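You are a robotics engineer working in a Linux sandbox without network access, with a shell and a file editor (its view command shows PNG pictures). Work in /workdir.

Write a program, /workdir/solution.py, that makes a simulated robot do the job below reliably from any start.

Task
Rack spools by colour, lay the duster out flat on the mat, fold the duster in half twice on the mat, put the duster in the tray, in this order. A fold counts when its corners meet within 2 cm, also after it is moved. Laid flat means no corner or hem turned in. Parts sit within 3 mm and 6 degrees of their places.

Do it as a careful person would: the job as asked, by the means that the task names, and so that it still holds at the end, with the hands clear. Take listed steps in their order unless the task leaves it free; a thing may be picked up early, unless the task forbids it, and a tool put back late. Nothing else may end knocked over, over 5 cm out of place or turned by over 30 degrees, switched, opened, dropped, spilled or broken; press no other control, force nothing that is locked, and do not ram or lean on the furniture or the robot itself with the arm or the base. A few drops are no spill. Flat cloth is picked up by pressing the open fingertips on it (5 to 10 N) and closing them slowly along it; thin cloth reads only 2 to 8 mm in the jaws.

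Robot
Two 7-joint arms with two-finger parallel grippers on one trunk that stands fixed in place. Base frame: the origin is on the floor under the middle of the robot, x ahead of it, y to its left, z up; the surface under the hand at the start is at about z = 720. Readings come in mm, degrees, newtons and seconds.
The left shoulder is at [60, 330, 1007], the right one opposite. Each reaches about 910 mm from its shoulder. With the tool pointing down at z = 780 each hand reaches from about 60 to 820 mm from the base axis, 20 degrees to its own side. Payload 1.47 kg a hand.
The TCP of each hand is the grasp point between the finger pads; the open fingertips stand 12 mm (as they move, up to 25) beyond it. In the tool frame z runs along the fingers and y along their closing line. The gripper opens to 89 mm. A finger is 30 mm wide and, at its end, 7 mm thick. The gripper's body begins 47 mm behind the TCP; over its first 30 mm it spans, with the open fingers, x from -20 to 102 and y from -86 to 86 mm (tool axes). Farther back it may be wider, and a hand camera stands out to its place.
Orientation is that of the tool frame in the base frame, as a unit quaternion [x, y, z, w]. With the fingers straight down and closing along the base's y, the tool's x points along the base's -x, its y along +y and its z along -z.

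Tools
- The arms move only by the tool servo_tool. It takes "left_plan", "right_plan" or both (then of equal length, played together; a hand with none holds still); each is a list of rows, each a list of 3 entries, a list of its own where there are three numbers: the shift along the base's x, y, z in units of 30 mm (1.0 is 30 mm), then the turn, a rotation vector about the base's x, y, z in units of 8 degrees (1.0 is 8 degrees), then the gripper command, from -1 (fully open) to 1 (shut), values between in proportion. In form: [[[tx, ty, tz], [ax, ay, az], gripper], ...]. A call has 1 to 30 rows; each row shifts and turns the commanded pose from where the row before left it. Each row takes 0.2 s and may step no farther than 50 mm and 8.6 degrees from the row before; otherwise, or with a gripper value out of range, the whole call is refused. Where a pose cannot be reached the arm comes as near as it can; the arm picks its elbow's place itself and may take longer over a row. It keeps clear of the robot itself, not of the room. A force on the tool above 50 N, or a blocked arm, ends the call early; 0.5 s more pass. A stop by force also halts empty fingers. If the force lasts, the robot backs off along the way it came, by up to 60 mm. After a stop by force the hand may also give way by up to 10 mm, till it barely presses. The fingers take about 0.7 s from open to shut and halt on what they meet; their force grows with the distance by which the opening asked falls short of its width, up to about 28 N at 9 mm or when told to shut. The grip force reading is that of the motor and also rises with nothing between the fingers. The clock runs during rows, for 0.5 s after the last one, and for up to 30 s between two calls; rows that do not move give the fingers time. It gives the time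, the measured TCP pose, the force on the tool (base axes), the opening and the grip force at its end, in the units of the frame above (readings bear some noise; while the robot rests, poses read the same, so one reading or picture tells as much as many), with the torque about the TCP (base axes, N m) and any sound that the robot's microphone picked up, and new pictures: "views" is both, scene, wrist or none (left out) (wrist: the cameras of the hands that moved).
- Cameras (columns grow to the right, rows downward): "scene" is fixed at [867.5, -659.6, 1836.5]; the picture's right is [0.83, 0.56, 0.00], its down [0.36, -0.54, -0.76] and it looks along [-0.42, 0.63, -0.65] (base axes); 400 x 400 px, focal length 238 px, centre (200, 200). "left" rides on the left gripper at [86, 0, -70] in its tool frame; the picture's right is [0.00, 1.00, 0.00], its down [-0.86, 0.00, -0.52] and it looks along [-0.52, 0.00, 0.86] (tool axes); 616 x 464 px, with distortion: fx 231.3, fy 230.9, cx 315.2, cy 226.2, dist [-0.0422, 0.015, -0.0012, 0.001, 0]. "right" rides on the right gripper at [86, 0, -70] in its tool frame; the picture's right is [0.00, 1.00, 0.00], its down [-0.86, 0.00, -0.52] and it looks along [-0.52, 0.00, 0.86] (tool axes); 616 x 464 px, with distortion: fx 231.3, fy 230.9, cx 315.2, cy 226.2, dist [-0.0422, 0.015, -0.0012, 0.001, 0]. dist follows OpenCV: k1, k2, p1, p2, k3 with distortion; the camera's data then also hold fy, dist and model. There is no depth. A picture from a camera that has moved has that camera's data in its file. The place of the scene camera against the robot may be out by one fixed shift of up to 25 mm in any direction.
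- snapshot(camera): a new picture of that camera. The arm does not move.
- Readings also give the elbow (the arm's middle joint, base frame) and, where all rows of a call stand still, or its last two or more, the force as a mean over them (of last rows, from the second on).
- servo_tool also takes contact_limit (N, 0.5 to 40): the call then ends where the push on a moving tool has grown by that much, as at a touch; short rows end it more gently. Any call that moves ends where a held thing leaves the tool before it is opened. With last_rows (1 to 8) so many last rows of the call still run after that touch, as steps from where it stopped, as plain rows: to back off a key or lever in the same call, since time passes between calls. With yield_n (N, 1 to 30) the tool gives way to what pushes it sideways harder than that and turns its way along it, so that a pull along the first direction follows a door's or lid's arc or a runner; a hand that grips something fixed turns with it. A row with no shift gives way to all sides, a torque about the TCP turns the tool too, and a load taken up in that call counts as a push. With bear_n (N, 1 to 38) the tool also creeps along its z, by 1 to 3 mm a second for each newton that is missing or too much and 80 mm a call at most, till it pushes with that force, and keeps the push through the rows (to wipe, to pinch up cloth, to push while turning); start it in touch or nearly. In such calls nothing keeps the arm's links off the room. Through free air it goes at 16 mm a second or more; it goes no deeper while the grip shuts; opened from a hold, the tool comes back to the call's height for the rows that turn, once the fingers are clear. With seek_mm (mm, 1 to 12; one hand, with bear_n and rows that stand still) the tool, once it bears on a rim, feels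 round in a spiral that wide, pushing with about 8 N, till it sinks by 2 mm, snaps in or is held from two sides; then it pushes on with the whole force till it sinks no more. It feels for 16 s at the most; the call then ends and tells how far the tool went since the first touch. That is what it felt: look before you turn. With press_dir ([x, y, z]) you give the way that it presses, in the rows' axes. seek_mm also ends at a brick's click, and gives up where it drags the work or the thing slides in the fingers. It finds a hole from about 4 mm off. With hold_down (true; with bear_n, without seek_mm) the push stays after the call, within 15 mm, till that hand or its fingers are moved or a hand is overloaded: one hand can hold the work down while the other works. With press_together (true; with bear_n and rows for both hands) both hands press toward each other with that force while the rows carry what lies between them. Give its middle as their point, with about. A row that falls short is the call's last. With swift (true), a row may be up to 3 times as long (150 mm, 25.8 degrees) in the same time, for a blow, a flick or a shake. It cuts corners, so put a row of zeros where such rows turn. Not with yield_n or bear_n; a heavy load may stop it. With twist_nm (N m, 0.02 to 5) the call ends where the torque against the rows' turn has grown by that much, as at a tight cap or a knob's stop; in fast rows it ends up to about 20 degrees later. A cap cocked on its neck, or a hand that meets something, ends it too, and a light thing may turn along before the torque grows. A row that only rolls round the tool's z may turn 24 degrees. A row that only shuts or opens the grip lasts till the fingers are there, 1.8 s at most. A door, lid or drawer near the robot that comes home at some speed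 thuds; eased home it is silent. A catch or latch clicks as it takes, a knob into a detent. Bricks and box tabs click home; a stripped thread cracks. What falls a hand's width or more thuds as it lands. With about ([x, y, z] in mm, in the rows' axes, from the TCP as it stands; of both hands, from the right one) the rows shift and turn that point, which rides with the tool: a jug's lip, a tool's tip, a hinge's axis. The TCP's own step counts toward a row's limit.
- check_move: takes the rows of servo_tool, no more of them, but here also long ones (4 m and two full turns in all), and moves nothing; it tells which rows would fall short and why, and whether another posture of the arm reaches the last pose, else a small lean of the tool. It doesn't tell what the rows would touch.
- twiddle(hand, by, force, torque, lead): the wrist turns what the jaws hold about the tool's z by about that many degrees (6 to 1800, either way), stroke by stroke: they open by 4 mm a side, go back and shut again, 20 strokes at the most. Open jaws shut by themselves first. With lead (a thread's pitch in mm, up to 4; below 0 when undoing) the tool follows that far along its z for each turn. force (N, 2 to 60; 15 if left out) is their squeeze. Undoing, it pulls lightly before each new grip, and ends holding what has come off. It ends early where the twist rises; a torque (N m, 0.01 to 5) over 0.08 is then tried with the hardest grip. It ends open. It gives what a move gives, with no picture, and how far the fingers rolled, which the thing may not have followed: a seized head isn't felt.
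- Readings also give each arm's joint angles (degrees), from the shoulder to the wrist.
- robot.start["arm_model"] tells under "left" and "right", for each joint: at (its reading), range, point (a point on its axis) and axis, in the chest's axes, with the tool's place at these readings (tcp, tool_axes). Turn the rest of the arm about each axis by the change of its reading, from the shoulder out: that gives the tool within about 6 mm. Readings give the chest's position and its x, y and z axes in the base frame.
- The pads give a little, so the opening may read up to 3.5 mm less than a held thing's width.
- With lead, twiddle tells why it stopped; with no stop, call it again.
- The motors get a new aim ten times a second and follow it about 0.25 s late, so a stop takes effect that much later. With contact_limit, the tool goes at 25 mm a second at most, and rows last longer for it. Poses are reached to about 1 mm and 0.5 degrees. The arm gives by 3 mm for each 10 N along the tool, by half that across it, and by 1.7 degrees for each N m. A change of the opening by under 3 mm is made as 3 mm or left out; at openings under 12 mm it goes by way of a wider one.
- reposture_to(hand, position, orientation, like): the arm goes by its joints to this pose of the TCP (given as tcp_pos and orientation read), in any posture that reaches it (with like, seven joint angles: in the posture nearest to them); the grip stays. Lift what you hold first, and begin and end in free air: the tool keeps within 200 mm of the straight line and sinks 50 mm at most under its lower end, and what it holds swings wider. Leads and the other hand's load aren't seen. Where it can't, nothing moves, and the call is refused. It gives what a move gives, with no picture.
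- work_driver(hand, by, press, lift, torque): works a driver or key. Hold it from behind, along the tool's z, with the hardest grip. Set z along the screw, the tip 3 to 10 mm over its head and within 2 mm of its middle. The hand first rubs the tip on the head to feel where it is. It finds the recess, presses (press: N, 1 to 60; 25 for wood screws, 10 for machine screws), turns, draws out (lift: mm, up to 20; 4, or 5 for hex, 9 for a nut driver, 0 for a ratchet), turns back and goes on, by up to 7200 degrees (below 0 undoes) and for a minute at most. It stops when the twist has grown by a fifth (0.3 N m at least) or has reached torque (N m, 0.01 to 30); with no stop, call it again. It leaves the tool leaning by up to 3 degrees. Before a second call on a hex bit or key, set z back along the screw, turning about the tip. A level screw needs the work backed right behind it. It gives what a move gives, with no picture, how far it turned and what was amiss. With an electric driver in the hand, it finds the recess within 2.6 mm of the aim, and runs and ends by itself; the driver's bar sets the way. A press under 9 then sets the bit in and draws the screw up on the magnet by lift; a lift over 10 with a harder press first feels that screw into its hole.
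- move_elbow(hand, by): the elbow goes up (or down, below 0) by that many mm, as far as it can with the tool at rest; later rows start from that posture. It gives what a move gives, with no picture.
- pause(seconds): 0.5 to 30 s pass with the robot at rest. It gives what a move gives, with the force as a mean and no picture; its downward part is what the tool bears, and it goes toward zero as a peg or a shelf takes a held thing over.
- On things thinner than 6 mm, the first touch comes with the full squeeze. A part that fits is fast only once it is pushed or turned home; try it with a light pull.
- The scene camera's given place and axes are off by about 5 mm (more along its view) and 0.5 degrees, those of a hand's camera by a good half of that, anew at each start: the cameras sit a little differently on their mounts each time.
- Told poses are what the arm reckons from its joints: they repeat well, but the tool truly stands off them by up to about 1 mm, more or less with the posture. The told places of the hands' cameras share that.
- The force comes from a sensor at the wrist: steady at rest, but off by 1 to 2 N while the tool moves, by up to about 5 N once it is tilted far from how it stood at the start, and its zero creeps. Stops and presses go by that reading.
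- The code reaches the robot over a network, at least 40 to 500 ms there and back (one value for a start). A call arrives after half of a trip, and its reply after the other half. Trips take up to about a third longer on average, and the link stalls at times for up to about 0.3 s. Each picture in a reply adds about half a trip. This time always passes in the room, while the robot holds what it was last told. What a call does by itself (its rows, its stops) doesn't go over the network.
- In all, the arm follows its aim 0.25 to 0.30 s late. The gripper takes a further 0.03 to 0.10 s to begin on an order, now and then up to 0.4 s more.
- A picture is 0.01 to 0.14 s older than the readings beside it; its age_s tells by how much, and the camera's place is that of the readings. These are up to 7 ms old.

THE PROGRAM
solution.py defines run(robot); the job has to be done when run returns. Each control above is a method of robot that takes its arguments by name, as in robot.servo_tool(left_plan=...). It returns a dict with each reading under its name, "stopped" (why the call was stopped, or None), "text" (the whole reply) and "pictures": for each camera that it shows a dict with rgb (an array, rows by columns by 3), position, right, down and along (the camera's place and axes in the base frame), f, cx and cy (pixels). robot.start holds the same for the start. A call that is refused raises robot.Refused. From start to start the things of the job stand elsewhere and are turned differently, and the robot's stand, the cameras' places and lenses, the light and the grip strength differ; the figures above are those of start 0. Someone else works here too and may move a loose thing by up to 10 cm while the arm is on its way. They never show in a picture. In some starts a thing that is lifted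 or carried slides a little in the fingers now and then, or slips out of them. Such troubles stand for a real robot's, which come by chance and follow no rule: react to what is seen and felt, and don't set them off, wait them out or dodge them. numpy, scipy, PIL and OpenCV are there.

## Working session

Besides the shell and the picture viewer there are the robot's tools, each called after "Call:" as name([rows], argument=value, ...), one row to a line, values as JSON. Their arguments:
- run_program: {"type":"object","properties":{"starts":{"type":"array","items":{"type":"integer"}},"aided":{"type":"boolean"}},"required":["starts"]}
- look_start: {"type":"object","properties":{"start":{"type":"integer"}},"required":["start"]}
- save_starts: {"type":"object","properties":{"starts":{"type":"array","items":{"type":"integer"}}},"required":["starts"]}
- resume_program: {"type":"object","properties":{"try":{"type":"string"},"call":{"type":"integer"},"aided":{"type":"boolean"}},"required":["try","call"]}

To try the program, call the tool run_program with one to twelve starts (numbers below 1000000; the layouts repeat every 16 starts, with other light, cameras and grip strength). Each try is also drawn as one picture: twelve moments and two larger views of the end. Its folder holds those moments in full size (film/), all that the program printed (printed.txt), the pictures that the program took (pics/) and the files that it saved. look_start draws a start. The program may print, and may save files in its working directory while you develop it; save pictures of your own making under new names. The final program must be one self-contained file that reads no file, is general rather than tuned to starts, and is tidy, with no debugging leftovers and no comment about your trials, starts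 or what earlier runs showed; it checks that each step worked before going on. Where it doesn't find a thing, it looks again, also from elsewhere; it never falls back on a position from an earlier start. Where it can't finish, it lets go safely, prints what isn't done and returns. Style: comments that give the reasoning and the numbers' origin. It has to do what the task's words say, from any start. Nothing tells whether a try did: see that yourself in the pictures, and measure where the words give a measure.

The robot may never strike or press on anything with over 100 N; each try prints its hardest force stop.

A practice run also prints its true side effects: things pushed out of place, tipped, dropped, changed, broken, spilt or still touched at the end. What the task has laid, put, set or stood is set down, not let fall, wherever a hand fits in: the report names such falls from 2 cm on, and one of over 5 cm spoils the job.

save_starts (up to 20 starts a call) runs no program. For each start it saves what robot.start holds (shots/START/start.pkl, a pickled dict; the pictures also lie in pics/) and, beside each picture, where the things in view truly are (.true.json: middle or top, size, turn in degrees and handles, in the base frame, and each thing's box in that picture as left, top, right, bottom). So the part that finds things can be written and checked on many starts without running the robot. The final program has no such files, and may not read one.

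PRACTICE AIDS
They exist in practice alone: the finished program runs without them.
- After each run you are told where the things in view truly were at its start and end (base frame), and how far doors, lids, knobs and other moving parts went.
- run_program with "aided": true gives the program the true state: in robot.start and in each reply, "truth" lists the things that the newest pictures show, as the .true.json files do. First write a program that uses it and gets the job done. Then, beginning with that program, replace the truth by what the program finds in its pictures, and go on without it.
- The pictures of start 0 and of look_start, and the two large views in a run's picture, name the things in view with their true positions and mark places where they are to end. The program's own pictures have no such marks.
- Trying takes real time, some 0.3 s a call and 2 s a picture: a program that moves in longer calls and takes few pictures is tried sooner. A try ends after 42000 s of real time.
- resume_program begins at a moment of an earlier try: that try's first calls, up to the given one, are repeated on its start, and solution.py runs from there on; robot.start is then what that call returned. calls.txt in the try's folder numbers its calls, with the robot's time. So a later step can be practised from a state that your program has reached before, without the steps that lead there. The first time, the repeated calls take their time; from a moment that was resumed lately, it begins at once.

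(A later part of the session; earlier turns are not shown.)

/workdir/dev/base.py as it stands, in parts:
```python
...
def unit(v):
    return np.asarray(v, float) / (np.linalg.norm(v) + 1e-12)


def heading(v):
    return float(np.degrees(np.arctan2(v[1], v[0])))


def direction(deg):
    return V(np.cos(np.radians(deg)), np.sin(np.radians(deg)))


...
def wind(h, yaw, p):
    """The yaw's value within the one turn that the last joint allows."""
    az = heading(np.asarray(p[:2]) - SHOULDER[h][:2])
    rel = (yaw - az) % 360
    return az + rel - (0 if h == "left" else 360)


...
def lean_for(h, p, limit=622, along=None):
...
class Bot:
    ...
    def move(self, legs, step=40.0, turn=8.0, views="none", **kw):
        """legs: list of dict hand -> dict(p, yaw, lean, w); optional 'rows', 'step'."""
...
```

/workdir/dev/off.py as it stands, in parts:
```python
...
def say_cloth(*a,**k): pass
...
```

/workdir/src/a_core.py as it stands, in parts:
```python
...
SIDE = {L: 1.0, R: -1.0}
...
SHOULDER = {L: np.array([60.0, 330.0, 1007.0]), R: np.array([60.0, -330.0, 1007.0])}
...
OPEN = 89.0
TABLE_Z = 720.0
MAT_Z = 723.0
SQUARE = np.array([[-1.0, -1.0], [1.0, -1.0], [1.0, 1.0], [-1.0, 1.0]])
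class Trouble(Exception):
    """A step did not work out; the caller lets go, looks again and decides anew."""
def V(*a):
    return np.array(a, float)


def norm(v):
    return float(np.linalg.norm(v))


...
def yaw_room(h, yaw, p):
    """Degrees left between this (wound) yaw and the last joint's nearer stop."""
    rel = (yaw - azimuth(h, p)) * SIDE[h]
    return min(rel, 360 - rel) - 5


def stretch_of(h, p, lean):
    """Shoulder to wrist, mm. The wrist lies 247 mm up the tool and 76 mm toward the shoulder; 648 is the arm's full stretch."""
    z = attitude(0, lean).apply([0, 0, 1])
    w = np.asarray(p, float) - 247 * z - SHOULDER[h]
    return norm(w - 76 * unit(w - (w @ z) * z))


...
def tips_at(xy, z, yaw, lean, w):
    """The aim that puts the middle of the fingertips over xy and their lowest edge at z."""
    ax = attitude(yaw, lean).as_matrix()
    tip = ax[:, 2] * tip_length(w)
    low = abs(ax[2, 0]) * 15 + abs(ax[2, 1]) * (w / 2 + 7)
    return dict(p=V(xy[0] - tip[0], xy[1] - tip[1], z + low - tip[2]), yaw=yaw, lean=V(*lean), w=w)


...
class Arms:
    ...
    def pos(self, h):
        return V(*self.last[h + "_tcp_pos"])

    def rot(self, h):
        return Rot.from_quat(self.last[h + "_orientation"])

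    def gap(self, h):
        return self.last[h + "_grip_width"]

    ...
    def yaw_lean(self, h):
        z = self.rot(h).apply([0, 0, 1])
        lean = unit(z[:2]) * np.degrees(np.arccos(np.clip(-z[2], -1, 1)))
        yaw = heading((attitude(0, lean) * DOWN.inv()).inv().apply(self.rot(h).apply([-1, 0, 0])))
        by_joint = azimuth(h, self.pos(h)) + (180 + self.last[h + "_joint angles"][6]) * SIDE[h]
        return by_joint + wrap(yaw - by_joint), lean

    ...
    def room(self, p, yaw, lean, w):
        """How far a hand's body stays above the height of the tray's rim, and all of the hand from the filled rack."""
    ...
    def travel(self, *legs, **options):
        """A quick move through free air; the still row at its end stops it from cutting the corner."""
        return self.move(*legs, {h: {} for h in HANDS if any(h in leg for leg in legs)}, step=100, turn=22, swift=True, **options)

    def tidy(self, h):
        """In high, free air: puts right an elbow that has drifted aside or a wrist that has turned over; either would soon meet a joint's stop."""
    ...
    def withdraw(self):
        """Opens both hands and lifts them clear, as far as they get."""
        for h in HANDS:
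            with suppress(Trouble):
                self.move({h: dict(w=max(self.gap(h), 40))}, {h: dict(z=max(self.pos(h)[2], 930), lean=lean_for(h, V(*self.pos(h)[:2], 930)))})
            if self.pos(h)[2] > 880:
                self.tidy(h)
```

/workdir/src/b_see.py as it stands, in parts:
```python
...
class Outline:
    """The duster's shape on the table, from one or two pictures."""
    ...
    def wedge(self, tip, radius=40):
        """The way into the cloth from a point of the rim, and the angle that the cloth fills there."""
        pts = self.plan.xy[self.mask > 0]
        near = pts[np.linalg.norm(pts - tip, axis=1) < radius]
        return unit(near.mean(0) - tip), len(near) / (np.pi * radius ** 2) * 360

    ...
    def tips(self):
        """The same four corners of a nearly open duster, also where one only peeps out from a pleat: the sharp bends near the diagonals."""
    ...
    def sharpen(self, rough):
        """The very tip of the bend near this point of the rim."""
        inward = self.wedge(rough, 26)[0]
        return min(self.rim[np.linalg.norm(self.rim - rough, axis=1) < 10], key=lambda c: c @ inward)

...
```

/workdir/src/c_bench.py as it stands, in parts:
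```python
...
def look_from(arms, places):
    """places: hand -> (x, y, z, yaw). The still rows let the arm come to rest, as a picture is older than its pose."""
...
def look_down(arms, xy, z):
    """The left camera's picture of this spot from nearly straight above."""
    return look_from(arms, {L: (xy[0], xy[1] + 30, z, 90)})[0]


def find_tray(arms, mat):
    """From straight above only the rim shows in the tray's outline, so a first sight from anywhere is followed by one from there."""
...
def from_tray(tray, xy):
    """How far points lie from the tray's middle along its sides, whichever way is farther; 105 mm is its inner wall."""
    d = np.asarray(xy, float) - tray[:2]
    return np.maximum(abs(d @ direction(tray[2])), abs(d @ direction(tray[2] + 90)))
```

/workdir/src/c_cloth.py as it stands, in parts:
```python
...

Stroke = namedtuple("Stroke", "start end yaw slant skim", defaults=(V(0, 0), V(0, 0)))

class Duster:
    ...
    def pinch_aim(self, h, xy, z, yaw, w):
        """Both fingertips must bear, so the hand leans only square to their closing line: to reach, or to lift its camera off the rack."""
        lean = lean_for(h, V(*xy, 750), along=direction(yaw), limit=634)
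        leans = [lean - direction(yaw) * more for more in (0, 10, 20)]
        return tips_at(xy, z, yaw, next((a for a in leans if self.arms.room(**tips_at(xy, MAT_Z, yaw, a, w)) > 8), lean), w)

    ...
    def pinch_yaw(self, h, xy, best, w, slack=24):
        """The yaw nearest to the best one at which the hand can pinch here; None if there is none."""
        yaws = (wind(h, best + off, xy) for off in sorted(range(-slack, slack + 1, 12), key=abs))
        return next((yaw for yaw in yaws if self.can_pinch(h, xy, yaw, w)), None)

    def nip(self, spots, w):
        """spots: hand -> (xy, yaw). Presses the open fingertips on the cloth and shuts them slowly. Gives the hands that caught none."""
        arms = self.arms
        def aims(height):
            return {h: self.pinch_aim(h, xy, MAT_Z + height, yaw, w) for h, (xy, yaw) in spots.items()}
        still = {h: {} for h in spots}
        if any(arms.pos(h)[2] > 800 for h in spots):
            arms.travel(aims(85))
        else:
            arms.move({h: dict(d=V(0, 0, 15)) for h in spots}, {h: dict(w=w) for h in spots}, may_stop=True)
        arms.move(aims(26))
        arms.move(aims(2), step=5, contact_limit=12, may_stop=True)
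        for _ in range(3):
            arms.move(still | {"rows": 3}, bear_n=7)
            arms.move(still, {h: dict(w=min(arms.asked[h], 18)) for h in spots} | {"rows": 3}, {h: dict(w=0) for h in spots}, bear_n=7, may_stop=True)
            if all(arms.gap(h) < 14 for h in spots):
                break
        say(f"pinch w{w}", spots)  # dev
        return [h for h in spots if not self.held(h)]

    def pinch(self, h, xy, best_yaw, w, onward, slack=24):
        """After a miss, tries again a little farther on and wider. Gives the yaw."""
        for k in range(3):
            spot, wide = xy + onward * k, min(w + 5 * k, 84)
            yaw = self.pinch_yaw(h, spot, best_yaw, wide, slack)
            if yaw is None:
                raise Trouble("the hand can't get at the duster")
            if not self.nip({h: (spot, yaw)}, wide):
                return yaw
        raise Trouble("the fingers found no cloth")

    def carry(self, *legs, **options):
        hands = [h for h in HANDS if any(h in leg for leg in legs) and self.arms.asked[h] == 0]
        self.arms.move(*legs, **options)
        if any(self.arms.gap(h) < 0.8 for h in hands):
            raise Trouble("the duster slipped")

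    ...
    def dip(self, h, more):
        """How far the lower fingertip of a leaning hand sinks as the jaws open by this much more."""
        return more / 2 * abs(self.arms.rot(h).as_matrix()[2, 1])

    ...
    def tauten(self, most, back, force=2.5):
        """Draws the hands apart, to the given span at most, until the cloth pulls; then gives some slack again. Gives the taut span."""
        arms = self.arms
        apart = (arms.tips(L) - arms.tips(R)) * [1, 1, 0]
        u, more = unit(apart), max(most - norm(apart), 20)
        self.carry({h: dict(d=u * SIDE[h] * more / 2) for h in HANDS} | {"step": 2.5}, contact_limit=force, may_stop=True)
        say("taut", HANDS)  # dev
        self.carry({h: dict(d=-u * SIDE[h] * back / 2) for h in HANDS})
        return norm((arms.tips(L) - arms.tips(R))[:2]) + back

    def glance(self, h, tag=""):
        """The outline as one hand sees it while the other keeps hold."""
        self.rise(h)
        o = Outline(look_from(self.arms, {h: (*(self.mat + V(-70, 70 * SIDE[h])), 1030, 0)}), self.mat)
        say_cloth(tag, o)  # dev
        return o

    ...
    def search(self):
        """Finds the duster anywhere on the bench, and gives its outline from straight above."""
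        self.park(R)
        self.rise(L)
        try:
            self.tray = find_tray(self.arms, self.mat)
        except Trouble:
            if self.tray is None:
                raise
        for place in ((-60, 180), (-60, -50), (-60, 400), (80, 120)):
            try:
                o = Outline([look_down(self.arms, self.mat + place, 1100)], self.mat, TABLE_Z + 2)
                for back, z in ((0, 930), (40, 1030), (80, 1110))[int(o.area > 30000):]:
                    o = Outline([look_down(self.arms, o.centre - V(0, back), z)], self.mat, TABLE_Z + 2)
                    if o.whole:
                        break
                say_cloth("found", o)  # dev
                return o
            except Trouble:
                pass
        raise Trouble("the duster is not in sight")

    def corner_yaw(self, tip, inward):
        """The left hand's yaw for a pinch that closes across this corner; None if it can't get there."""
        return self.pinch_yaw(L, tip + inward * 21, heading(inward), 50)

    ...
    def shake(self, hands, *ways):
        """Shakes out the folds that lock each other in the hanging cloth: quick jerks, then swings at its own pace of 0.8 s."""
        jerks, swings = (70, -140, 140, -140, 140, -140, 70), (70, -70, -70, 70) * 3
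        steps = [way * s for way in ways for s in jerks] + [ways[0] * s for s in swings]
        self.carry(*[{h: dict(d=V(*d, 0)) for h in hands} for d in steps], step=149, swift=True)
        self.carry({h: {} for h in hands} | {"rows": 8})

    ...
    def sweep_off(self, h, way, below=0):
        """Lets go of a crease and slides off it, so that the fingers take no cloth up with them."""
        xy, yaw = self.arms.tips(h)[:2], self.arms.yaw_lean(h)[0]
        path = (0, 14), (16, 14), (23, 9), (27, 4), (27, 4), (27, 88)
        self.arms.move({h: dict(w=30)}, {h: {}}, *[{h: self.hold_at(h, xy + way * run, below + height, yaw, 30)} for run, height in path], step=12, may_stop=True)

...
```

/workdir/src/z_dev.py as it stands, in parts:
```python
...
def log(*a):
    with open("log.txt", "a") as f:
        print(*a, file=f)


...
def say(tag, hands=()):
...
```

```bash
cd /workdir && cat src/d_spool.py
```

```text
SPOOL_R, SPOOL_H = 23.2, 52.0
DISC_R, DISC_Z, PEG_Z = 27.0, 738.5, 778.0
GRIP_DEPTH = 15.0


def ring(centre, radius, n=48):
    return np.asarray(centre, float) + level(np.multiply.outer(np.atleast_1d(radius), direction(np.arange(n) * 360 / n).T), 0)


def rim_pixels(view, centre, radius, span):
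    """Pixels of the sharpest colour step on 48 spokes about a level circle."""
    r = radius + np.arange(-span - 1, span + 1.01, 0.25)
    rgb, clear = view.sample(ring(centre, r))
    step = cv2.blur(np.linalg.norm(rgb[8:].astype(float) - rgb[:-8], axis=2), (1, 5))
    weight = np.maximum(step - 0.6 * step.max(0), 0) * (abs(r[4:-4, None] - r[4:-4][step.argmax(0)]) < 2.5) + 1e-9
    at = r[4:-4] @ weight / weight.sum(0)
    return view.pixels(centre + (ring((0, 0, 0), 1)[0] * at[:, None])[clear.all(0) & (step.max(0) > 8)])


def fit_circle(view, centre, radius, span=5.0):
    """A level circle near the guess: its centre, its radius and the share of its rim that was seen."""
    q, share = V(*centre[:2], radius), 0.0
    for reach in (span, 2.5):
        px = rim_pixels(view, V(*q[:2], centre[2]), q[2], reach)
        if len(px) < 16:
            return centre, radius, 0.0
        xy = view.on_plane(px, centre[2])[:, :2]
        fit = least_squares(lambda c: np.linalg.norm(xy - c[:2], axis=1) - c[2], q, loss="cauchy", f_scale=0.5)
        q, share = fit.x, np.sum(abs(fit.fun) < 1.0) / 48
    return V(*q[:2], centre[2]), q[2], share


def peaks(score, least, apart):
    top = (score >= cv2.dilate(score, np.ones((apart, apart)))) & (score > least)
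    return sorted(np.argwhere(top)[:, ::-1], key=lambda c: -score[c[1], c[0]])


def colour_at(view, pts):
    rgb, clear = view.sample(np.reshape(pts, (1, -1, 3)))
    return np.median(rgb[clear], axis=0) if clear.sum() >= 6 else None


def find_flanges(view, centre, half, z):
    """Spool tops near level z: an even, pale ring round a dark bore. Gives each one's centre and radius as drawn on that level."""
    plan = Plan(centre, half, z, 1.5)
    rgb, clear = plan.draw(view)
    pale = rgb.min(2).astype(np.float32) + 1
    r = np.hypot(*np.mgrid[-12:13, -12:13]) * plan.scale
    face, bore = (((r > a) & (r < b)) / np.sum((r > a) & (r < b)) for a, b in ((9, 18), (-1, 3.5)))
    mean = cv2.filter2D(pale, -1, face)
    spread = np.sqrt(np.maximum(cv2.filter2D(pale * pale, -1, face) - mean * mean, 0))
    score = (mean - cv2.filter2D(pale, -1, bore) - 2 * spread) / (mean + 20) * clear * (cv2.filter2D(rgb.max(2).astype(np.float32), -1, face) < 1.35 * mean)
    found = []
    for cell in peaks(score, 0.3, 15)[:12]:
        c, radius, share = fit_circle(view, V(*plan.mm(cell), z), SPOOL_R)
        if share > 0.5 and abs(radius - SPOOL_R) < 5 and norm(c[:2] - plan.mm(cell)) < 4:
            found.append((c, radius))
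    return found


def find_discs(view, centre, half):
    """The rack's free pegs: round patches with wood about them. Gives each one's centre and colour."""
    plan = Plan(centre, half, DISC_Z, 2.0)
    rgb, clear = plan.draw(view)
    soft = cv2.GaussianBlur(rgb.astype(np.float32), (0, 0), 0.7)
    score = 0
    for u in direction(np.arange(0, 360, 15)).T:
        inner, outer = (np.roll(soft, np.round(u * r / plan.scale).astype(int), (0, 1)) for r in (DISC_R - 4, DISC_R + 3))
        score = score + np.minimum(np.linalg.norm(inner - outer, axis=2) / 35, 1) / 24
    found = []
    for cell in peaks(cv2.GaussianBlur(score * clear, (0, 0), 1.0), 0.6, 15)[:20]:
        c, radius, share = fit_circle(view, V(*plan.mm(cell), DISC_Z), DISC_R, 4)
        if share > 0.55 and abs(radius - DISC_R) < 1.5:
            wood, colour = colour_at(view, ring(c, DISC_R + 3)), colour_at(view, ring(c, (14, 21)))
            if wood is not None and blueness(wood) < blueness(np.median(rgb[clear], axis=0)) - 0.04:
                found.append((c, colour))
    return found


def thread_colour(view, top, others):
    """The colour of the thread on the side that faces the camera, where no flange hides it; None if too little shows."""
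    facing = heading(view.eye[:2] - top[:2])
    pts = np.array([[*(top[:2] + 19 * direction(facing + a)), top[2] - d] for a in range(-40, 41, 10) for d in range(10, 45, 3)])
    seen = np.ones(len(pts), bool)
    for c, depths in [(top, (0,))] + [(c, (0, 15, 30)) for c in others if c is not top]:
        for z in c[2] - V(*depths):
            cross = pts + (view.eye - pts) * ((z - pts[:, 2]) / (view.eye[2] - pts[:, 2]))[:, None]
            seen &= (np.linalg.norm(cross[:, :2] - c[:2], axis=1) > SPOOL_R + 3) | (pts[:, 2] > z)
    return colour_at(view, pts[seen]) if seen.sum() >= 18 else None


def find_lying(view, centre, half, z, step):
    """Spools on their side with the axis at level z: even thread between two pale rims. Gives score, centre and heading, best first."""
    soft = cv2.GaussianBlur(view.rgb, (0, 0), 0.7).astype(np.float32)
    layers = np.dstack([soft, cv2.dilate(soft.min(2), np.ones((2, 2)))])
    # Rows of three points over the top: the middle of each flange's rim, then the thread, which lies 2.5 mm deeper.
    model = np.array([[a, *(r * direction(up))] for a, r in ((-24.5, 22.5), (24.5, 22.5), (-17, 20), (-6, 20), (6, 20), (17, 20)) for up in (55, 90, 125)])
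    plan = Plan(centre, half, z + 20, step)
    rgb, clear = plan.draw(view)
    wide = Plan(centre, 200, z, 10).draw(view)
    odd = clear & (np.linalg.norm(rgb - np.median(wide[0][wide[1]], axis=0), axis=2) > 20)
    if not odd.any():
        return []
    score, axis = np.zeros(odd.shape, np.float32), np.zeros(odd.shape)
    for turn in np.arange(0, 180, 4 * step):
        pts = level(plan.xy[odd][:30000], z)[:, None] + Rot.from_euler("z", turn, degrees=True).apply(model)
        got = cv2.remap(layers, view.pixels(pts).astype(np.float32), None, cv2.INTER_LINEAR)
        rim, thread = got[:, :6, 3].reshape(-1, 2, 3).mean(2).min(1), got[:, 6:, :3]
        new = np.zeros_like(score)
        new.flat[np.flatnonzero(odd)[:30000]] = (rim - thread.min(2).mean(1) - 2 * thread.std(1).mean(1)) / (rim + 60)
        score, axis = np.maximum(score, new), np.where(new > score, turn, axis)
    found = []
    for c, r in peaks(score, 0.08, int(30 / step)):
        good = (np.linalg.norm(plan.xy - plan.xy[r, c], axis=2) < 14) & (score > 0.8 * score[r, c])
        found.append((score[r, c], V(*plan.xy[good].mean(0), z), heading(direction(2 * axis[good]).sum(1)) / 2))
    return found


def tone(rgb, white):
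    """A colour as hue (a unit vector that shrinks to nothing for greys) and lightness, judged against a white of the same picture."""
    r, g, b = (np.asarray(rgb, float) + 12) / (np.asarray(white, float) + 12)
    hue = V(r - (g + b) / 2, 0.87 * (g - b)) / (r + g + b)
    return V(*(hue / max(norm(hue), 0.15)), (r + g + b) / 3)


def merge(items, within):
    """Groups (place, value) pairs that lie together: their mean place and the mean of the values that are known."""
    groups = []
    for place, value in items:
        near = [g for g in groups if norm(g[0][0] - place) < within]
        (near[0] if near else groups.append([]) or groups[-1]).append((place, value))
    known = [[v for _, v in g if v is not None] for g in groups]
    return [(np.mean([p for p, _ in g], axis=0), np.mean(k, axis=0) if k else None) for g, k in zip(groups, known)]


def even_row(marks):
    """The evenly spaced straight row that most of these points lie on: its places from the near end on, or [] if there is none."""
    marks, best = np.reshape(marks, (-1, 3)), []
    for a, b in combinations(marks, 2):
        if 2 * DISC_R < norm(b - a) < 3 * DISC_R:
            start, step = a, (b - a) * np.sign(b[0] - a[0])
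            for within in (14, 5, 4):
                k = np.round((marks - start) @ step / (step @ step))
                on = np.linalg.norm(marks - start - np.outer(k, step), axis=1) < within
                if len(set(k[on])) > 1:
                    step, start = np.polyfit(k[on], marks[on], 1)
            if len(set(k[on])) > max(len(best) - 1, 2) and np.ptp(k[on]) < len(set(k[on])) + 2:
                best = list(start + np.outer(np.arange(k[on].min(), k[on].max() + 1), step))
    return best


class Spools:
    """Puts each spool on the peg of its colour, with the right hand."""

    def __init__(self, arms, mat):
        self.arms, self.mat = arms, V(*mat[:2])
        self.field = self.mat + V(55, -240), (275, 420)
        self.loose, self.racked, self.pegs, self.views, self.maybe = [], [], [], [], []
        self.home = None

    def survey(self, shift=(0, 0)):
        """Looks from both sides of the field, so that every spool shows its thread at least once."""
        self.views = [look_from(self.arms, {R: (*(self.mat + V(dx, dy) + shift), 1050, yaw)})[0] for dx, dy, yaw in ((-50, -280, -90), (40, -380, -270))]
        discs = [find_discs(view, *self.field) for view in self.views]
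        # A top at the rack's height is 18 mm nearer and so looks 1.3 mm wider than one over the table.
        tops = [[view.on_plane(view.pixels(c), (DISC_Z if radius > SPOOL_R + 0.85 else self.floor(c, False)) + SPOOL_H)[0]
                 for c, radius in find_flanges(view, *self.field, TABLE_Z + SPOOL_H)] for view in self.views]
        row = even_row([c for seen in discs for c, _ in seen] + [c - V(0, 0, SPOOL_H) for c in sum(tops, []) if c[2] > DISC_Z + SPOOL_H - 5])
        if len(row) == len(self.pegs):
            self.pegs = [(c, colour) for c, (_, colour) in zip(row, self.pegs)]
        elif len(row) > len(self.pegs) and not self.racked:
            self.pegs = [(c, None) for c in row]
        elif row:
            step = row[1] - row[0]
            self.pegs = [(row[0] + step * np.round((c - row[0]) @ step / (step @ step)), colour) for c, colour in self.pegs]
        spools, paints = [], []
        for view, seen, here in zip(self.views, discs, tops):
            seen = [(d, colour) for d, colour in seen if self.on_peg(d + V(0, 0, SPOOL_H))]
            # The white disc with its peg looks like a spool's top too.
            here = [c for c in here if self.on_peg(c) or all(norm(view.pixels(c) - view.pixels(d)) > 8 for d, _ in seen)]
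            if here:
                white = np.median([colour_at(view, ring(c, (10, 16))) for c in here], axis=0)
                paints += [(c, tone(colour, white)) for c, colour in seen]
                spools += [(c, None if (colour := thread_colour(view, c, here)) is None else tone(colour, white)) for c in here]
        self.pegs = [(c, merge([(c, colour)] + paints, 12)[0][1] if colour is None else colour) for c, colour in self.pegs]
        spools = merge(spools, 12)
        self.racked = [c for c, _ in spools if self.on_peg(c)]
        self.loose = [s for s in spools if not self.on_peg(s[0])]
        say(f"survey loose {len(self.loose)} racked {len(self.racked)} pegs {len(self.pegs)} row {len(row)}")  # dev

    def floor(self, p, rack=True):
        """The height of what a spool would rest on at this place."""
        if rack and any(norm(c[:2] - p[:2]) < 38 for c, _ in self.pegs):
            return DISC_Z
        return MAT_Z if max(abs(p[:2] - self.mat)) < 180 else TABLE_Z

    def on_peg(self, top):
        return any(norm(top - c - V(0, 0, SPOOL_H)) < 7 for c, _ in self.pegs)

    def free_pegs(self):
        return [p for p in self.pegs if not any(norm((c - p[0])[:2]) < 12 for c in self.racked)]

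    def pairs(self):
        """Spools and pegs matched by colour. Thread is about 0.6 as light as the paint of its peg."""
        spools, pegs = ([t for t in things if t[1] is not None] for things in (self.loose, self.free_pegs()))
        cost = np.array([[norm(s[1] / [1, 1, 0.6] - p[1]) for p in pegs] for s in spools]).reshape(len(spools), len(pegs))
        return [(spools[i][0], pegs[j][0]) for i, j in zip(*linear_sum_assignment(cost)) if cost[i, j] < 0.6]

    def room(self, p, yaw, pitch, w=62):
        """How far the open hand stays from the other things when its TCP is at p; below 0 if it touches one or can't get there."""
        lean = direction(yaw) * pitch
        wrist = p + attitude(yaw, lean).apply([0, 0, -150])
        camera = p + attitude(yaw, lean).apply([115, 0, -60])
        if yaw_room(R, yaw, p) < 15 or stretch_of(R, p, lean) > 632 or max(wrist[0] + 45, camera[0]) > self.mat[0] + 345:
            return -99.0
        fingers = [[x, (w / 2 + out) * s, z] for x in (-15, 0, 15) for s in (1, -1) for out, z in ((0, 22), (8, 22), (15, 0), (26, -25))]
        hand = p + attitude(yaw, lean).apply(fingers + [[x, y, -47] for x in (-20, 40, 102) for y in (-40, 0, 40)])
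        things = [(c, SPOOL_R) for c in self.racked + [c for c, _ in self.loose] if norm((c - p)[:2]) > 20]
        things += [(c, 34) for c, _ in self.pegs] + [(V(*c[:2], PEG_Z), 4) for c, _ in self.pegs]
        return min([15.0] + [np.where(hand[:, 2] < c[2] + 3, np.linalg.norm(hand[:, :2] - c[:2], axis=1), 99).min() - r for c, r in things])

    def grasp(self, top, peg):
        """Room, yaw and pitch for taking a standing spool. The pitch stays as the hand turns, so it must suit the peg too."""
        pitches = [a for a in (0, -8, -16, -24, -32) if stretch_of(R, V(*peg[:2], 780), V(-a, 0)) < 630]
        options = [(self.room(top - V(0, 0, GRIP_DEPTH), yaw, pitch), yaw, pitch) for pitch in pitches for yaw in np.arange(-360, 30, 15.0)]
        return max(options, key=lambda o: o[0] + o[2] / 4 - abs(o[1] + 180) / 60, default=(-99.0, 0, 0))

    def ease(self, top, peg):
        """Spools with room for the fingers and a free way to their peg go first, and among them those near the rack."""
        way = np.linspace(top[:2], peg[:2] - V(0, 72), 12)
        blocking = sum(np.linalg.norm(way - c[:2], axis=1).min() < 66 for c, _ in self.loose if c is not top)
        return min(self.grasp(top, peg)[0], 6) - 3 * blocking - 0.005 * abs(top[1] - peg[1])

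    def holding(self):
        return self.arms.asked[R] == 0 and 38 < self.arms.gap(R) < 56

    def seize(self, p, yaw, pitch):
        """Comes straight down from above, feeling for anything in the way, and shuts."""
        arms = self.arms
        self.home = p, yaw, pitch
        arms.move({R: dict(p=V(*p[:2], max(p[2] + 50, 815)))})
        arms.move({R: dict(p=p)}, step=5, contact_limit=4)
        arms.move({R: dict(w=0)}, may_stop=True)
        if not self.holding():
            raise Trouble("the fingers did not close on the spool")
        self.loose = [s for s in self.loose if norm((s[0] - p)[:2]) > 20]

    def carry(self, stops, yaw, lean):
        """Carries a spool 10 mm over the table, so that it stays standing if it slips, and higher only over things in the way."""
        path = [self.arms.pos(R)[:2]]
        for stop in stops:
            path += list(np.linspace(path[-1], stop[:2], 2 + int(norm(stop[:2] - path[-1]) / 20))[1:])
        # (top, how near the spool or the fingers come to touch it, room to leave). A spool can slide by 39 mm and still be held.
        things = [(c, 50, 41) for c in self.racked + [c for c, _ in self.loose]] + [(c, 66, 10) for c in self.racked + [c for c, _ in self.loose]]
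        things += [(c, 62, 10) for c, _ in self.pegs] + [(V(*c[:2], PEG_Z), 40, 41) for c, _ in self.pegs]
        # While a spool is not accounted for it may lie anywhere.
        low = MAT_Z + 8 + 50 * (len(self.loose) + 1 < len(self.free_pegs()))
        foot = [max([low] + [c[2] + room for c, near, room in things if norm(c[:2] - xy) < near]) for xy in path]
        legs = [{R: dict(p=V(*xy, max(foot[max(i - 1, 0):i + 2]) + SPOOL_H - GRIP_DEPTH))} for i, xy in enumerate(path)]
        self.arms.move(legs[0], {R: dict(yaw=yaw, lean=lean)}, *legs[1:], {R: {}}, step=40, turn=16, swift=True)
        if not self.holding():
            raise Trouble("a spool slipped out")

    def take(self, top, peg):
        """Looks once more from just above the spool, since it may have been moved, and takes it. Gives the hand's pitch."""
        for _ in range(3):
            room, yaw, pitch = self.grasp(top, peg)
            if room < -8:
                raise Trouble("the hand can't get at a spool")
            self.arms.travel({R: dict(p=V(*top[:2], top[2] + 64), yaw=yaw, lean=direction(yaw) * pitch, w=62)}, {R: {}, "rows": 2}, views="wrist")
            seen = [c for c, radius in find_flanges(self.arms.view(R), top, 18, top[2]) if abs(radius - SPOOL_R) < 1.5]
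            if not seen:
                break
            top, moved = seen[0], norm(seen[0] - top)
            say(f"take room {room:.0f} moved {moved:.1f} {top.round(1)}", [R])  # dev
            if moved < 8:
                self.seize(top - V(0, 0, GRIP_DEPTH), yaw, pitch)
                return pitch
        raise Trouble("a spool has gone from its place")

    def sight(self, peg):
        """The peg's place from 200 mm above it, unless a spool stands on its disc."""
        if any(norm((c - peg)[:2]) < DISC_R + SPOOL_R for c, _ in self.loose):
            return peg
        view, = look_from(self.arms, {R: (peg[0] - 70, peg[1], 870, -180)})
        disc, _, share = fit_circle(view, peg, DISC_R)
        say(f"disc {(disc - peg).round(1)} share {share:.2f}")  # dev
        if share < 0.5 or norm(disc - peg) > 5:
            raise Trouble("a peg is not where it was")
        return disc

    def put(self, disc, pitch):
        """Comes to the peg from beside the rack, with the fingers closing across it, and lowers the spool until it stands."""
        arms = self.arms
        self.carry([disc + V(0, 72 * np.sign(arms.pos(R)[1] - disc[1]), 0), disc], -180, V(-pitch, 0))
        seat = disc + V(0, 0, SPOOL_H - GRIP_DEPTH)
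        for second in (False, True):
            if second:
                arms.move({R: {}, "rows": 3}, bear_n=8, seek_mm=5, press_dir=[0, 0, -1], may_stop=True)
            arms.move({R: dict(z=seat[2] - 8)}, step=5, contact_limit=6, may_stop=True)
            high = arms.pos(R)[2] - seat[2]
            say(f"down {(arms.pos(R) - seat).round(1)}")  # dev
            # On the peg's top it stops 40 mm high, and is then worth a search for the bore; higher, it has slid and is better taken anew.
            if not self.holding() or not -6 < high < 45:
                break
            if high < 36:
                self.release()
                self.racked.append(disc + V(0, 0, SPOOL_H))
                return
        raise Trouble("a spool does not go on its peg")

    def set_down(self, p, yaw, pitch, tip_to=None):
        """Carries the spool to this pose, and lowers it until it rests."""
        self.carry([p], yaw, direction(yaw) * pitch)
        if tip_to is not None:
            self.arms.move({R: dict(z=self.arms.pos(R)[2] + 6)}, {R: dict(lean=direction(yaw) * tip_to)}, {R: {}})
        self.arms.move({R: dict(z=p[2] - 8)}, step=5, contact_limit=4, may_stop=True)
        self.release()

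    def release(self):
        arms = self.arms
        arms.move({R: dict(w=min(max(arms.gap(R) + 16, 60), 70))}, may_stop=True)
        arms.move({R: dict(z=max(arms.pos(R)[2], 845))}, step=25, may_stop=True)

    def fallen(self):
        """A spool that lies on its side: whatever looks like one in the survey is checked from straight above."""
        standing = [c - V(0, 0, d) for c in self.racked + [c for c, _ in self.loose] for d in (0, 26, 52)]
        maybe = [(score, c) for view in self.views for score, c, _ in find_lying(view, *self.field, TABLE_Z + 22.5, 3.0)
                 if all(norm(view.pixels(c) - view.pixels(s)) > 12 for s in standing)]
        log("maybe", [(round(float(s), 2), c[:2].round().tolist()) for s, c in maybe])  # dev
        self.maybe = [c for c, score in sorted(merge([(c, score) for score, c in maybe], 25), key=lambda m: -m[1])[:5]]
        for c in self.maybe:
            for _ in range(2):
                yaw = azimuth(R, c) - 180
                view, = look_from(self.arms, {R: (*(c[:2] + 70 * direction(yaw)), 890, yaw)})
                found = find_lying(view, c, 30, self.floor(c) + 22.5, 1.0)
                log("close", c.round(), [(round(float(s), 2), p.round(1).tolist(), round(a)) for s, p, a in found[:2]])  # dev
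                if not found or found[0][0] < 0.15:
                    break
                if norm((found[0][1] - c)[:2]) < 12:
                    return found[0][1:]
                c = found[0][1]
        return None

    def stand_up(self, centre, axis):
        """Takes a lying spool and stands it on a free place, or just lays it there if only a grip by its ends finds room.

        With the camera side down the hand may lean 20 degrees before it meets the table, with it up 68; the two make a quarter turn.
        """
        p = centre + V(0, 0, 10)
        options = [(self.room(p, yaw, pitch, w) - cost, yaw, pitch, w, along) for along, pitch, w, cost in ((0, 20, 62, 0), (0, 0, 62, 9), (90, 0, 70, 9))
                   for yaw in wind(R, axis + along + V(0, 180), p)]
        _, yaw, pitch, w, along = max(options)
        say(f"stand {[round(o[0]) for o in options]}")  # dev
        if self.room(p, yaw, pitch, w) < -8:
            raise Trouble("the hand can't get at a fallen spool")
        self.arms.travel({R: dict(p=V(*p[:2], 850), yaw=yaw, lean=direction(yaw) * pitch, w=w)})
        self.seize(p, yaw, pitch)
        # Places on the spool's own side of the rack; the one with the most room for the spool and the wrist behind it is taken.
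        side = np.sign(p[1] - self.pegs[0][0][1])
        spots = [V(x, self.pegs[0][0][1] + side * dy, TABLE_Z + 28) for x in (500, 600) for dy in (150, 250)]
        others = [c for c in self.maybe + [c for c, _ in self.loose] if norm((c - p)[:2]) > 30]
        spot = max(spots, key=lambda s: min([120] + [norm(c[:2] - s[:2] + V(back, 0)) for c in others for back in (0, 80, 160)]))
        self.set_down(spot, along - 180, pitch, -68 if pitch else None)

    def rack_all(self):
        """True once a survey shows a spool on every peg. Each round of trouble starts from a new survey, from a new place."""
        fruitless = 0
        for attempt in range(16):
            try:
                self.survey(direction(137 * attempt) * 45 * (attempt > 1))
                pairs = self.pairs()
                if self.pegs and not self.free_pegs() and not self.loose:
                    return True
                # A fallen spool goes first, as it could lie in the way of the others.
                if len(self.loose) < len(self.free_pegs()) and (lying := self.fallen()):
                    self.stand_up(*lying)
                    continue
                if not pairs and (fruitless := fruitless + 1) > 3:
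                    break
                while pairs:
                    top, peg = pairs.pop(max(range(len(pairs)), key=lambda i: self.ease(*pairs[i])))
                    disc = self.sight(peg)
                    self.put(disc, self.take(top, disc))
            except Trouble as trouble:
                say("trouble " + str(trouble), [R])  # dev
                self.clear_hand()
        return False

    def clear_hand(self):
        """After trouble: a spool that is still held goes back to where it came from."""
        try:
            if self.holding():
                self.set_down(*self.home)
        except Trouble:
            pass
        self.release()
```

```bash
cd /workdir && cp src/c_cloth.py dev/c_cloth_165.py && git init -q 2>/dev/null; rm -rf .git; mkdir -p dev/src_165 && cp src/*.py dev/src_165/ && rm src/c_cloth.py && cat > src/e_cloth.py <<'E'


# ---------------------------------------------------------------- The duster

# Its hems, long and short, as the cameras see them when it lies flat. The diagonal is then 400.
HEMS = np.array([291.0, 273.0])
DIAGONAL = 400.0
# Readings of the shut jaws: below the first they are empty, the second is two layers, beyond the third they are still closing.
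EMPTY, TWO_LAYERS, WAD = 0.8, 1.75, 14.0

# Shut fingertips go from start to end. They land moving along slant, and afterwards iron the spot that lies skim from the end.
Stroke = namedtuple("Stroke", "start end yaw slant skim", defaults=(V(0, 0), V(0, 0)))


class ClothHands:
    """Looking at cloth, and pinching, carrying, stroking and letting go of it. Heights are those of the fingertips over the mat."""

    def __init__(self, arms, mat):
        self.arms, self.mat, self.tray = arms, V(*mat[:2]), None

    def rise(self, *hands):
        """Brings low hands up to where their fingertips pass over the racked spools."""
        arms = self.arms
        low = [h for h in hands if arms.pos(h)[2] < 825]
        if low:
            arms.move({h: dict(z=835, lean=lean_for(h, V(*arms.pos(h)[:2], 835), base=arms.yaw_lean(h)[1], limit=638)) for h in low})

    def park(self, h):
        """Takes a hand out to its own side, leaving the mat to the other."""
        self.rise(h)
        p = V(self.mat[0] - 120, SIDE[h] * max(SIDE[h] * self.mat[1] + 400, 250), 1000)
        self.arms.travel({h: dict(p=p, yaw=90 * SIDE[h], lean=(0, 0), w=OPEN)})
        self.arms.tidy(h)

    def survey(self):
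        """The outline from four places over the mat: enough for each corner to be seen at two slants."""
        self.rise(L, R)
        views = []
        for x, z, yaw in ((-55, 1070, 25), (60, 1020, 155)):
            views += look_from(self.arms, {h: (*(self.mat + V(x, 26 + 155 * SIDE[h])), z, yaw * SIDE[h]) for h in HANDS})
        return Outline(views, self.mat)

    def glance(self, h):
        """The outline as one hand sees it while the other keeps hold."""
        self.rise(h)
        return Outline(look_from(self.arms, {h: (*(self.mat + V(-70, 70 * SIDE[h])), 1030, 0)}), self.mat)

    def search(self):
        """Finds the tray and the duster anywhere on the bench. Gives the outline from straight above, from as near as shows it whole."""
        self.park(R)
        self.rise(L)
        try:
            self.tray = find_tray(self.arms, self.mat)
        except Trouble:
            # The duster may lie over a tray that was seen before. It is looked for again before anything goes into it.
            if self.tray is None:
                raise
        for place in ((-60, 180), (-60, -50), (-60, 400), (80, 120)):
            with suppress(Trouble):
                o = Outline([look_down(self.arms, self.mat + place, 1100)], self.mat, TABLE_Z + 2)
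                for back, z in ((0, 930), (40, 1030), (80, 1110))[int(o.area > 30000):]:
                    o = Outline([look_down(self.arms, o.centre - V(0, back), z)], self.mat, TABLE_Z + 2)
                    if o.whole:
                        break
                say_cloth("found", o)  # dev
                return o
        raise Trouble("the duster is not in sight")

    def pinch_aim(self, h, xy, z, yaw, w):
        """Both fingertips must bear, so the hand leans only square to their closing line: to reach, or to lift its camera off the rack."""
        lean = lean_for(h, V(*xy, 750), along=direction(yaw), limit=634)
        leans = [lean - direction(yaw) * more for more in (0, 10, 20)]
        return tips_at(xy, z, yaw, next((a for a in leans if self.arms.room(**tips_at(xy, MAT_Z, yaw, a, w)) > 8), lean), w)

    def can_pinch(self, h, xy, yaw, w):
        """Within reach, with room for the hand and no finger on the tray's rim, which lies 105 to 113 from the tray's middle."""
        aim = self.pinch_aim(h, xy, MAT_Z, yaw, w)
        pads = [xy + direction(yaw) * a + direction(yaw + 90) * b for a in (-15, 15) for b in (-w / 2 - 8, 0, w / 2 + 8)]
        fingers = from_tray(self.tray, pads)
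        return (yaw_room(h, yaw, xy) > 5 and -40 < aim["lean"] @ direction(yaw) < 19 and (fingers.max() < 102 or fingers.min() > 118)
                and self.arms.room(**aim) > 3 and all(stretch_of(h, aim["p"] + V(0, 0, up), aim["lean"]) < 644 for up in (0, 60)))

    def pinch_yaw(self, h, xy, best, w, slack=24):
        """The yaw nearest to the best one at which the hand can pinch here; None if there is none."""
        yaws = (wind(h, best + off, xy) for off in sorted(range(-slack, slack + 1, 12), key=abs))
        return next((yaw for yaw in yaws if self.can_pinch(h, xy, yaw, w)), None)

    def nip(self, spots, w):
        """spots: hand -> (xy, yaw). Presses the open fingertips on the cloth with 7 N and shuts them slowly. Gives the hands that missed."""
        arms = self.arms

        def aims(height):
            return {h: self.pinch_aim(h, xy, MAT_Z + height, yaw, w) for h, (xy, yaw) in spots.items()}

        if any(arms.pos(h)[2] > 800 for h in spots):
            arms.travel(aims(85))
        else:
            arms.move({h: dict(d=V(0, 0, 15)) for h in spots}, {h: dict(w=w) for h in spots}, may_stop=True)
        arms.move(aims(26))
        arms.move(aims(2), step=5, contact_limit=12, may_stop=True)
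        for _ in range(3):
            arms.move(rest(spots, 3), bear_n=7)
            arms.move(rest(spots), {h: dict(w=min(arms.asked[h], 18)) for h in spots} | {"rows": 3}, {h: dict(w=0) for h in spots},
                      bear_n=7, may_stop=True)
            if all(arms.gap(h) < WAD for h in spots):
                break
        say(f"pinch w{w}", spots)  # dev
        return [h for h in spots if arms.asked[h] > 0 or not TWO_LAYERS < arms.gap(h) < WAD]

    def pinch(self, h, xy, best_yaw, w, onward, slack=24):
        """After a miss, tries again a little farther on and wider. Gives the yaw."""
        for k in range(3):
            spot, wide = xy + onward * k, min(w + 5 * k, 84)
            yaw = self.pinch_yaw(h, spot, best_yaw, wide, slack)
            if yaw is None:
                raise Trouble("the hand can't get at the duster")
            if not self.nip({h: (spot, yaw)}, wide):
                return yaw
        raise Trouble("the fingers found no cloth")

    def carry(self, *legs, **options):
        """A move after which the shut hands must still hold cloth."""
        hands = [h for h in HANDS if any(h in leg for leg in legs) and self.arms.asked[h] == 0]
        self.arms.move(*legs, **options)
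        if any(self.arms.gap(h) < EMPTY for h in hands):
            raise Trouble("the duster slipped")

    @staticmethod
    def hold_at(h, xy, height, yaw, w=0, swing=0):
        """The aim for the fingertips at this height, leaning only as far as the reach needs, also for a swing that is to follow."""
        return tips_at(xy, MAT_Z + height, yaw, lean_for(h, V(*xy + swing, MAT_Z + height + 26)), w)

    def tauten(self, most, back, force=2.5):
        """Draws the hands apart, to the given span at most, until the cloth pulls; then gives some slack again. Gives the taut span.

        2.5 N is just above the error of a moving force sensor; at about 5 N the cloth starts to slide in the jaws.
        """
        arms = self.arms
        between = (arms.tips(L) - arms.tips(R)) * [1, 1, 0]
        u, more = unit(between), max(most - norm(between), 20)
        self.carry({h: dict(d=u * SIDE[h] * more / 2) for h in HANDS} | {"step": 2.5}, contact_limit=force, may_stop=True)
        say("taut", HANDS)  # dev
        self.carry({h: dict(d=-u * SIDE[h] * back / 2) for h in HANDS})
        return norm((arms.tips(L) - arms.tips(R))[:2]) + back

    def shake(self, hands, *ways):
        """Shakes out the folds that lock each other in the hanging cloth: quick jerks, then swings at its own pace of 0.8 s."""
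        jerks, swings = (70, -140, 140, -140, 140, -140, 70), (70, -70, -70, 70) * 3
        steps = [way * s for way in ways for s in jerks] + [ways[0] * s for s in swings]
        self.carry(*[{h: dict(d=V(*d, 0)) for h in hands} for d in steps], step=149, swift=True)
        self.carry(rest(hands, 8))

    def dip(self, h, more):
        """How far the lower fingertip of a leaning hand sinks as the jaws open by this much more."""
        return more / 2 * abs(self.arms.rot(h).as_matrix()[2, 1])

    def let_go(self, *hands):
        self.arms.move({h: dict(w=40, d=V(0, 0, self.dip(h, 40))) for h in hands} | {"rows": 3}, rest(hands),
                       {h: dict(d=V(0, 0, 40 * (self.arms.pos(h)[2] < 900))) for h in hands} | {"step": 15}, may_stop=True)
        self.rise(*hands)

    def unpinch(self, *hands):
        """Opens the fingers while they press down, so that they draw the pinched ridge flat again. They get 4.5 shorter as they open."""
        self.arms.move(rest(hands, 3), bear_n=5)
        self.arms.move(*[{h: dict(w=w, d=V(0, 0, self.dip(h, more) - 2.25)) for h in hands} | {"rows": rows}
                         for w, more, rows in ((36, 36, 4), (50, 14, 3))], may_stop=True)
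        say("unpinch", HANDS)  # dev
        self.arms.move({h: dict(d=V(0, 0, 90)) for h in hands}, may_stop=True)

    def slide_off(self, h, way, below=0):
        """Lets go of a crease and slides off it, so that the fingers take no cloth up with them."""
        xy, yaw = self.arms.tips(h)[:2], self.arms.yaw_lean(h)[0]
        path = (0, 14), (16, 14), (23, 9), (27, 4), (27, 4), (27, 88)
        self.arms.move({h: dict(w=30)}, rest([h]), *[{h: self.hold_at(h, xy + way * run, below + height, yaw, 30)} for run, height in path],
                       step=12, may_stop=True)

    def drag(self, strokes):
        """strokes: hand -> Stroke. Shut fingertips press with 3 N and take the top layer along; they slip once it is taut."""
        arms = self.arms

        def aim(h, height):
            s = strokes[h]
            farthest = max((s.start - s.slant * 25, s.end + s.skim), key=lambda q: norm(q - SHOULDER[h][:2]))
            lean = lean_for(h, V(*farthest, 750), limit=630)
            # A leaning finger bears with one edge, up to half its width from its middle.
            edge = direction(s.yaw) * np.clip(2 * lean @ direction(s.yaw), -13, 13)
            return tips_at(s.start + edge - s.slant * min(height, 25), MAT_Z + height, s.yaw, lean, 0)

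        arms.travel({h: aim(h, 90) for h in strokes})
        arms.move({h: aim(h, 25) for h in strokes})
        arms.move({h: aim(h, 2) for h in strokes}, step=5, contact_limit=12, may_stop=True)
        arms.move(rest(strokes, 3), bear_n=3)
        arms.move({h: dict(d=V(*(s.end - s.start), 0)) for h, s in strokes.items()}, step=5, bear_n=3, contact_limit=15, may_stop=True)
        say("drag", strokes)  # dev
        if any(norm(s.skim) for s in strokes.values()):
            arms.move({h: dict(d=V(0, 0, 4)) for h in strokes}, rest(strokes), {h: dict(d=V(*s.skim, 0)) for h, s in strokes.items()},
                      rest(strokes), {h: dict(d=V(0, 0, -3)) for h in strokes}, step=5, may_stop=True)
            arms.move(rest(strokes, 4), bear_n=7)
        arms.move({h: dict(d=V(0, 0, 90)) for h in strokes})

    def press(self, h, xy, yaw, w, slide=(0, 0)):
        """Sets the fingertips on the cloth, where they go on pressing until the hand rises. Does nothing where they find no room."""
        if self.can_pinch(h, xy, yaw, w):
            self.arms.travel({h: self.pinch_aim(h, xy, MAT_Z + 85, yaw, w)})
            self.arms.move({h: self.pinch_aim(h, xy, MAT_Z + 10, yaw, w)}, step=10)
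            self.arms.move(rest([h], 8), {h: dict(d=V(*slide, 0))}, step=2, bear_n=6, hold_down=True)

    def put_aside(self):
        """After trouble: lowers what the hands still hold onto the mat, lets go, and takes both hands out of the way."""
        arms = self.arms
        high = [h for h in HANDS if arms.asked[h] == 0 and arms.gap(h) > EMPTY and arms.tips(h)[2] > MAT_Z + 25]
        busy = [h for h in HANDS if arms.pos(h)[2] < 825 or arms.asked[h] == 0]
        with suppress(Trouble):
            if high:
                arms.move({h: self.hold_at(h, self.mat + V(-50, 20 + 120 * SIDE[h]), 15, arms.yaw_lean(h)[0]) for h in high},
                          step=20, may_stop=True)
        with suppress(Trouble):
            if busy:
                self.let_go(*busy)
        arms.withdraw()
        # Either hand may stand in the other's way, so the first gets a second turn.
        for h in (L, R, L):
            with suppress(Trouble):
                self.park(h)


def laying_arc(length):
    """(run, height) points that lay a hanging length down so that its end trails and nothing piles up: a quarter circle, drawn out."""
    return [(length * (np.sin(a) + 0.06 * a), 5 + length * np.cos(a) * (1 - 0.25 * np.sin(2 * a))) for a in np.radians(range(0, 91, 15))]


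class Flattener(ClothHands):
    """Gets the duster from any heap to lying flat on the mat.

    Hung by one corner, its lowest point is the opposite corner. Held by those two it hangs as a triangle, whose apex is a third
    corner. Held by two neighbouring corners it hangs open and is laid down; strokes at the corners then take out what is left.
    Corners are numbered as in SQUARE. Heaps and triangles are laid a little left of the mat's middle, away from the rack.
    """

    def __init__(self, arms, mat):
        super().__init__(arms, mat)
        self.folded = False
        self.worth_relaying = False
        # The cloth is stiffer along one diagonal. That one belongs from far right to near left: the near left corner ends up
        # inside the second fold, where a limp one would tuck in.
        self.stiff_way_round = True

    def corner_yaw(self, tip, inward):
        """The left hand's yaw for a pinch that closes across this corner; None if it can't get there."""
        return self.pinch_yaw(L, tip + inward * 21, heading(inward), 50)

    def take_tip(self, h, tip, inward):
        """A square corner is 42 wide at 21 from its tip, so there both fingertips just stand on it."""
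        self.pinch(h, tip + inward * 21, heading(inward), 40, inward * 6)

    def take_across(self, o, tip):
        """The left hand pinches the limp corner next to the right hand's. It buckles across its diagonal, so the fingers close along it."""
        diagonal = heading(tip - self.arms.tips(R)[:2]) + 138
        self.pinch(L, tip + o.wedge(tip)[0] * 29, diagonal - 90, 48, direction(diagonal) * 4)

    def draw_out(self, tip, inward):
        """Slides a corner clear of the heap, if there is room, so that the pinch takes no other layer with it. Gives the corner anew."""
        end = tip - inward * 45
        if from_tray(self.tray, end) < 135 or not all(end - self.mat > (-215, -160)) or end[0] > self.mat[0] + 200:
            return tip, inward
        self.drag({L: Stroke(tip + inward * 14, end, self.corner_yaw(tip, inward))})
        o = Outline([look_down(self.arms, tip, 930)], self.mat, TABLE_Z + 2)
        tip = o.sharpen(max(o.rim, key=lambda c: -c @ inward - 0.3 * norm(c - end)))
        return tip, o.wedge(tip, 26)[0]

    def take_hold(self, o):
        """The left hand takes a corner or, where none lies free or the duster is folded, the top layer. True if it is a corner."""
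        def cost(c):
            limp = o.area > 0.6 * HEMS.prod() and ((c - o.centre).prod() > 0) == self.stiff_way_round
            return 100 * (limp == FLIP) * (o.area > 0.6 * HEMS.prod()) + 500 * (self.corner_yaw(c, o.wedge(c, 26)[0]) is None)
E
grep -n "wrong = " dev/c_cloth_165.py; python3 - <<'E'
import glob,re
# on open restarts: which mesh corner did the left hand take first?
for d in sorted(glob.glob('/workdir/runs/1[56]*_start*')):
    try: T=open(d+'/log.txt').read()
    except: continue
    for m in re.finditer(r'found area ([\d.]+) open \S+ top \d+ (\[\[.*\]\])\n[^\n]*corner \[(.*?)\]',T):
        if float(m.group(1))>48:
            import numpy as np
            c=np.array(eval(m.group(2)))[:,:2]; p=np.array([float(x) for x in m.group(3).split()])
            print(d[-12:],np.linalg.norm(c-p,axis=1).argmin(),np.sign(p-c.mean(0)))
E
```

```text
184:            wrong = o.area > 0.6 * HEMS.prod() and ((c - o.centre).prod() > 0) != self.bias
151_start145 0 [-1.  1.]
152_start157 1 [-1. -1.]
160_start172 1 [-1. -1.]
160_start173 0 [1. 1.]
160_start175 3 [1. 1.]
160_start175 2 [ 1. -1.]
160_start177 3 [1. 1.]
```

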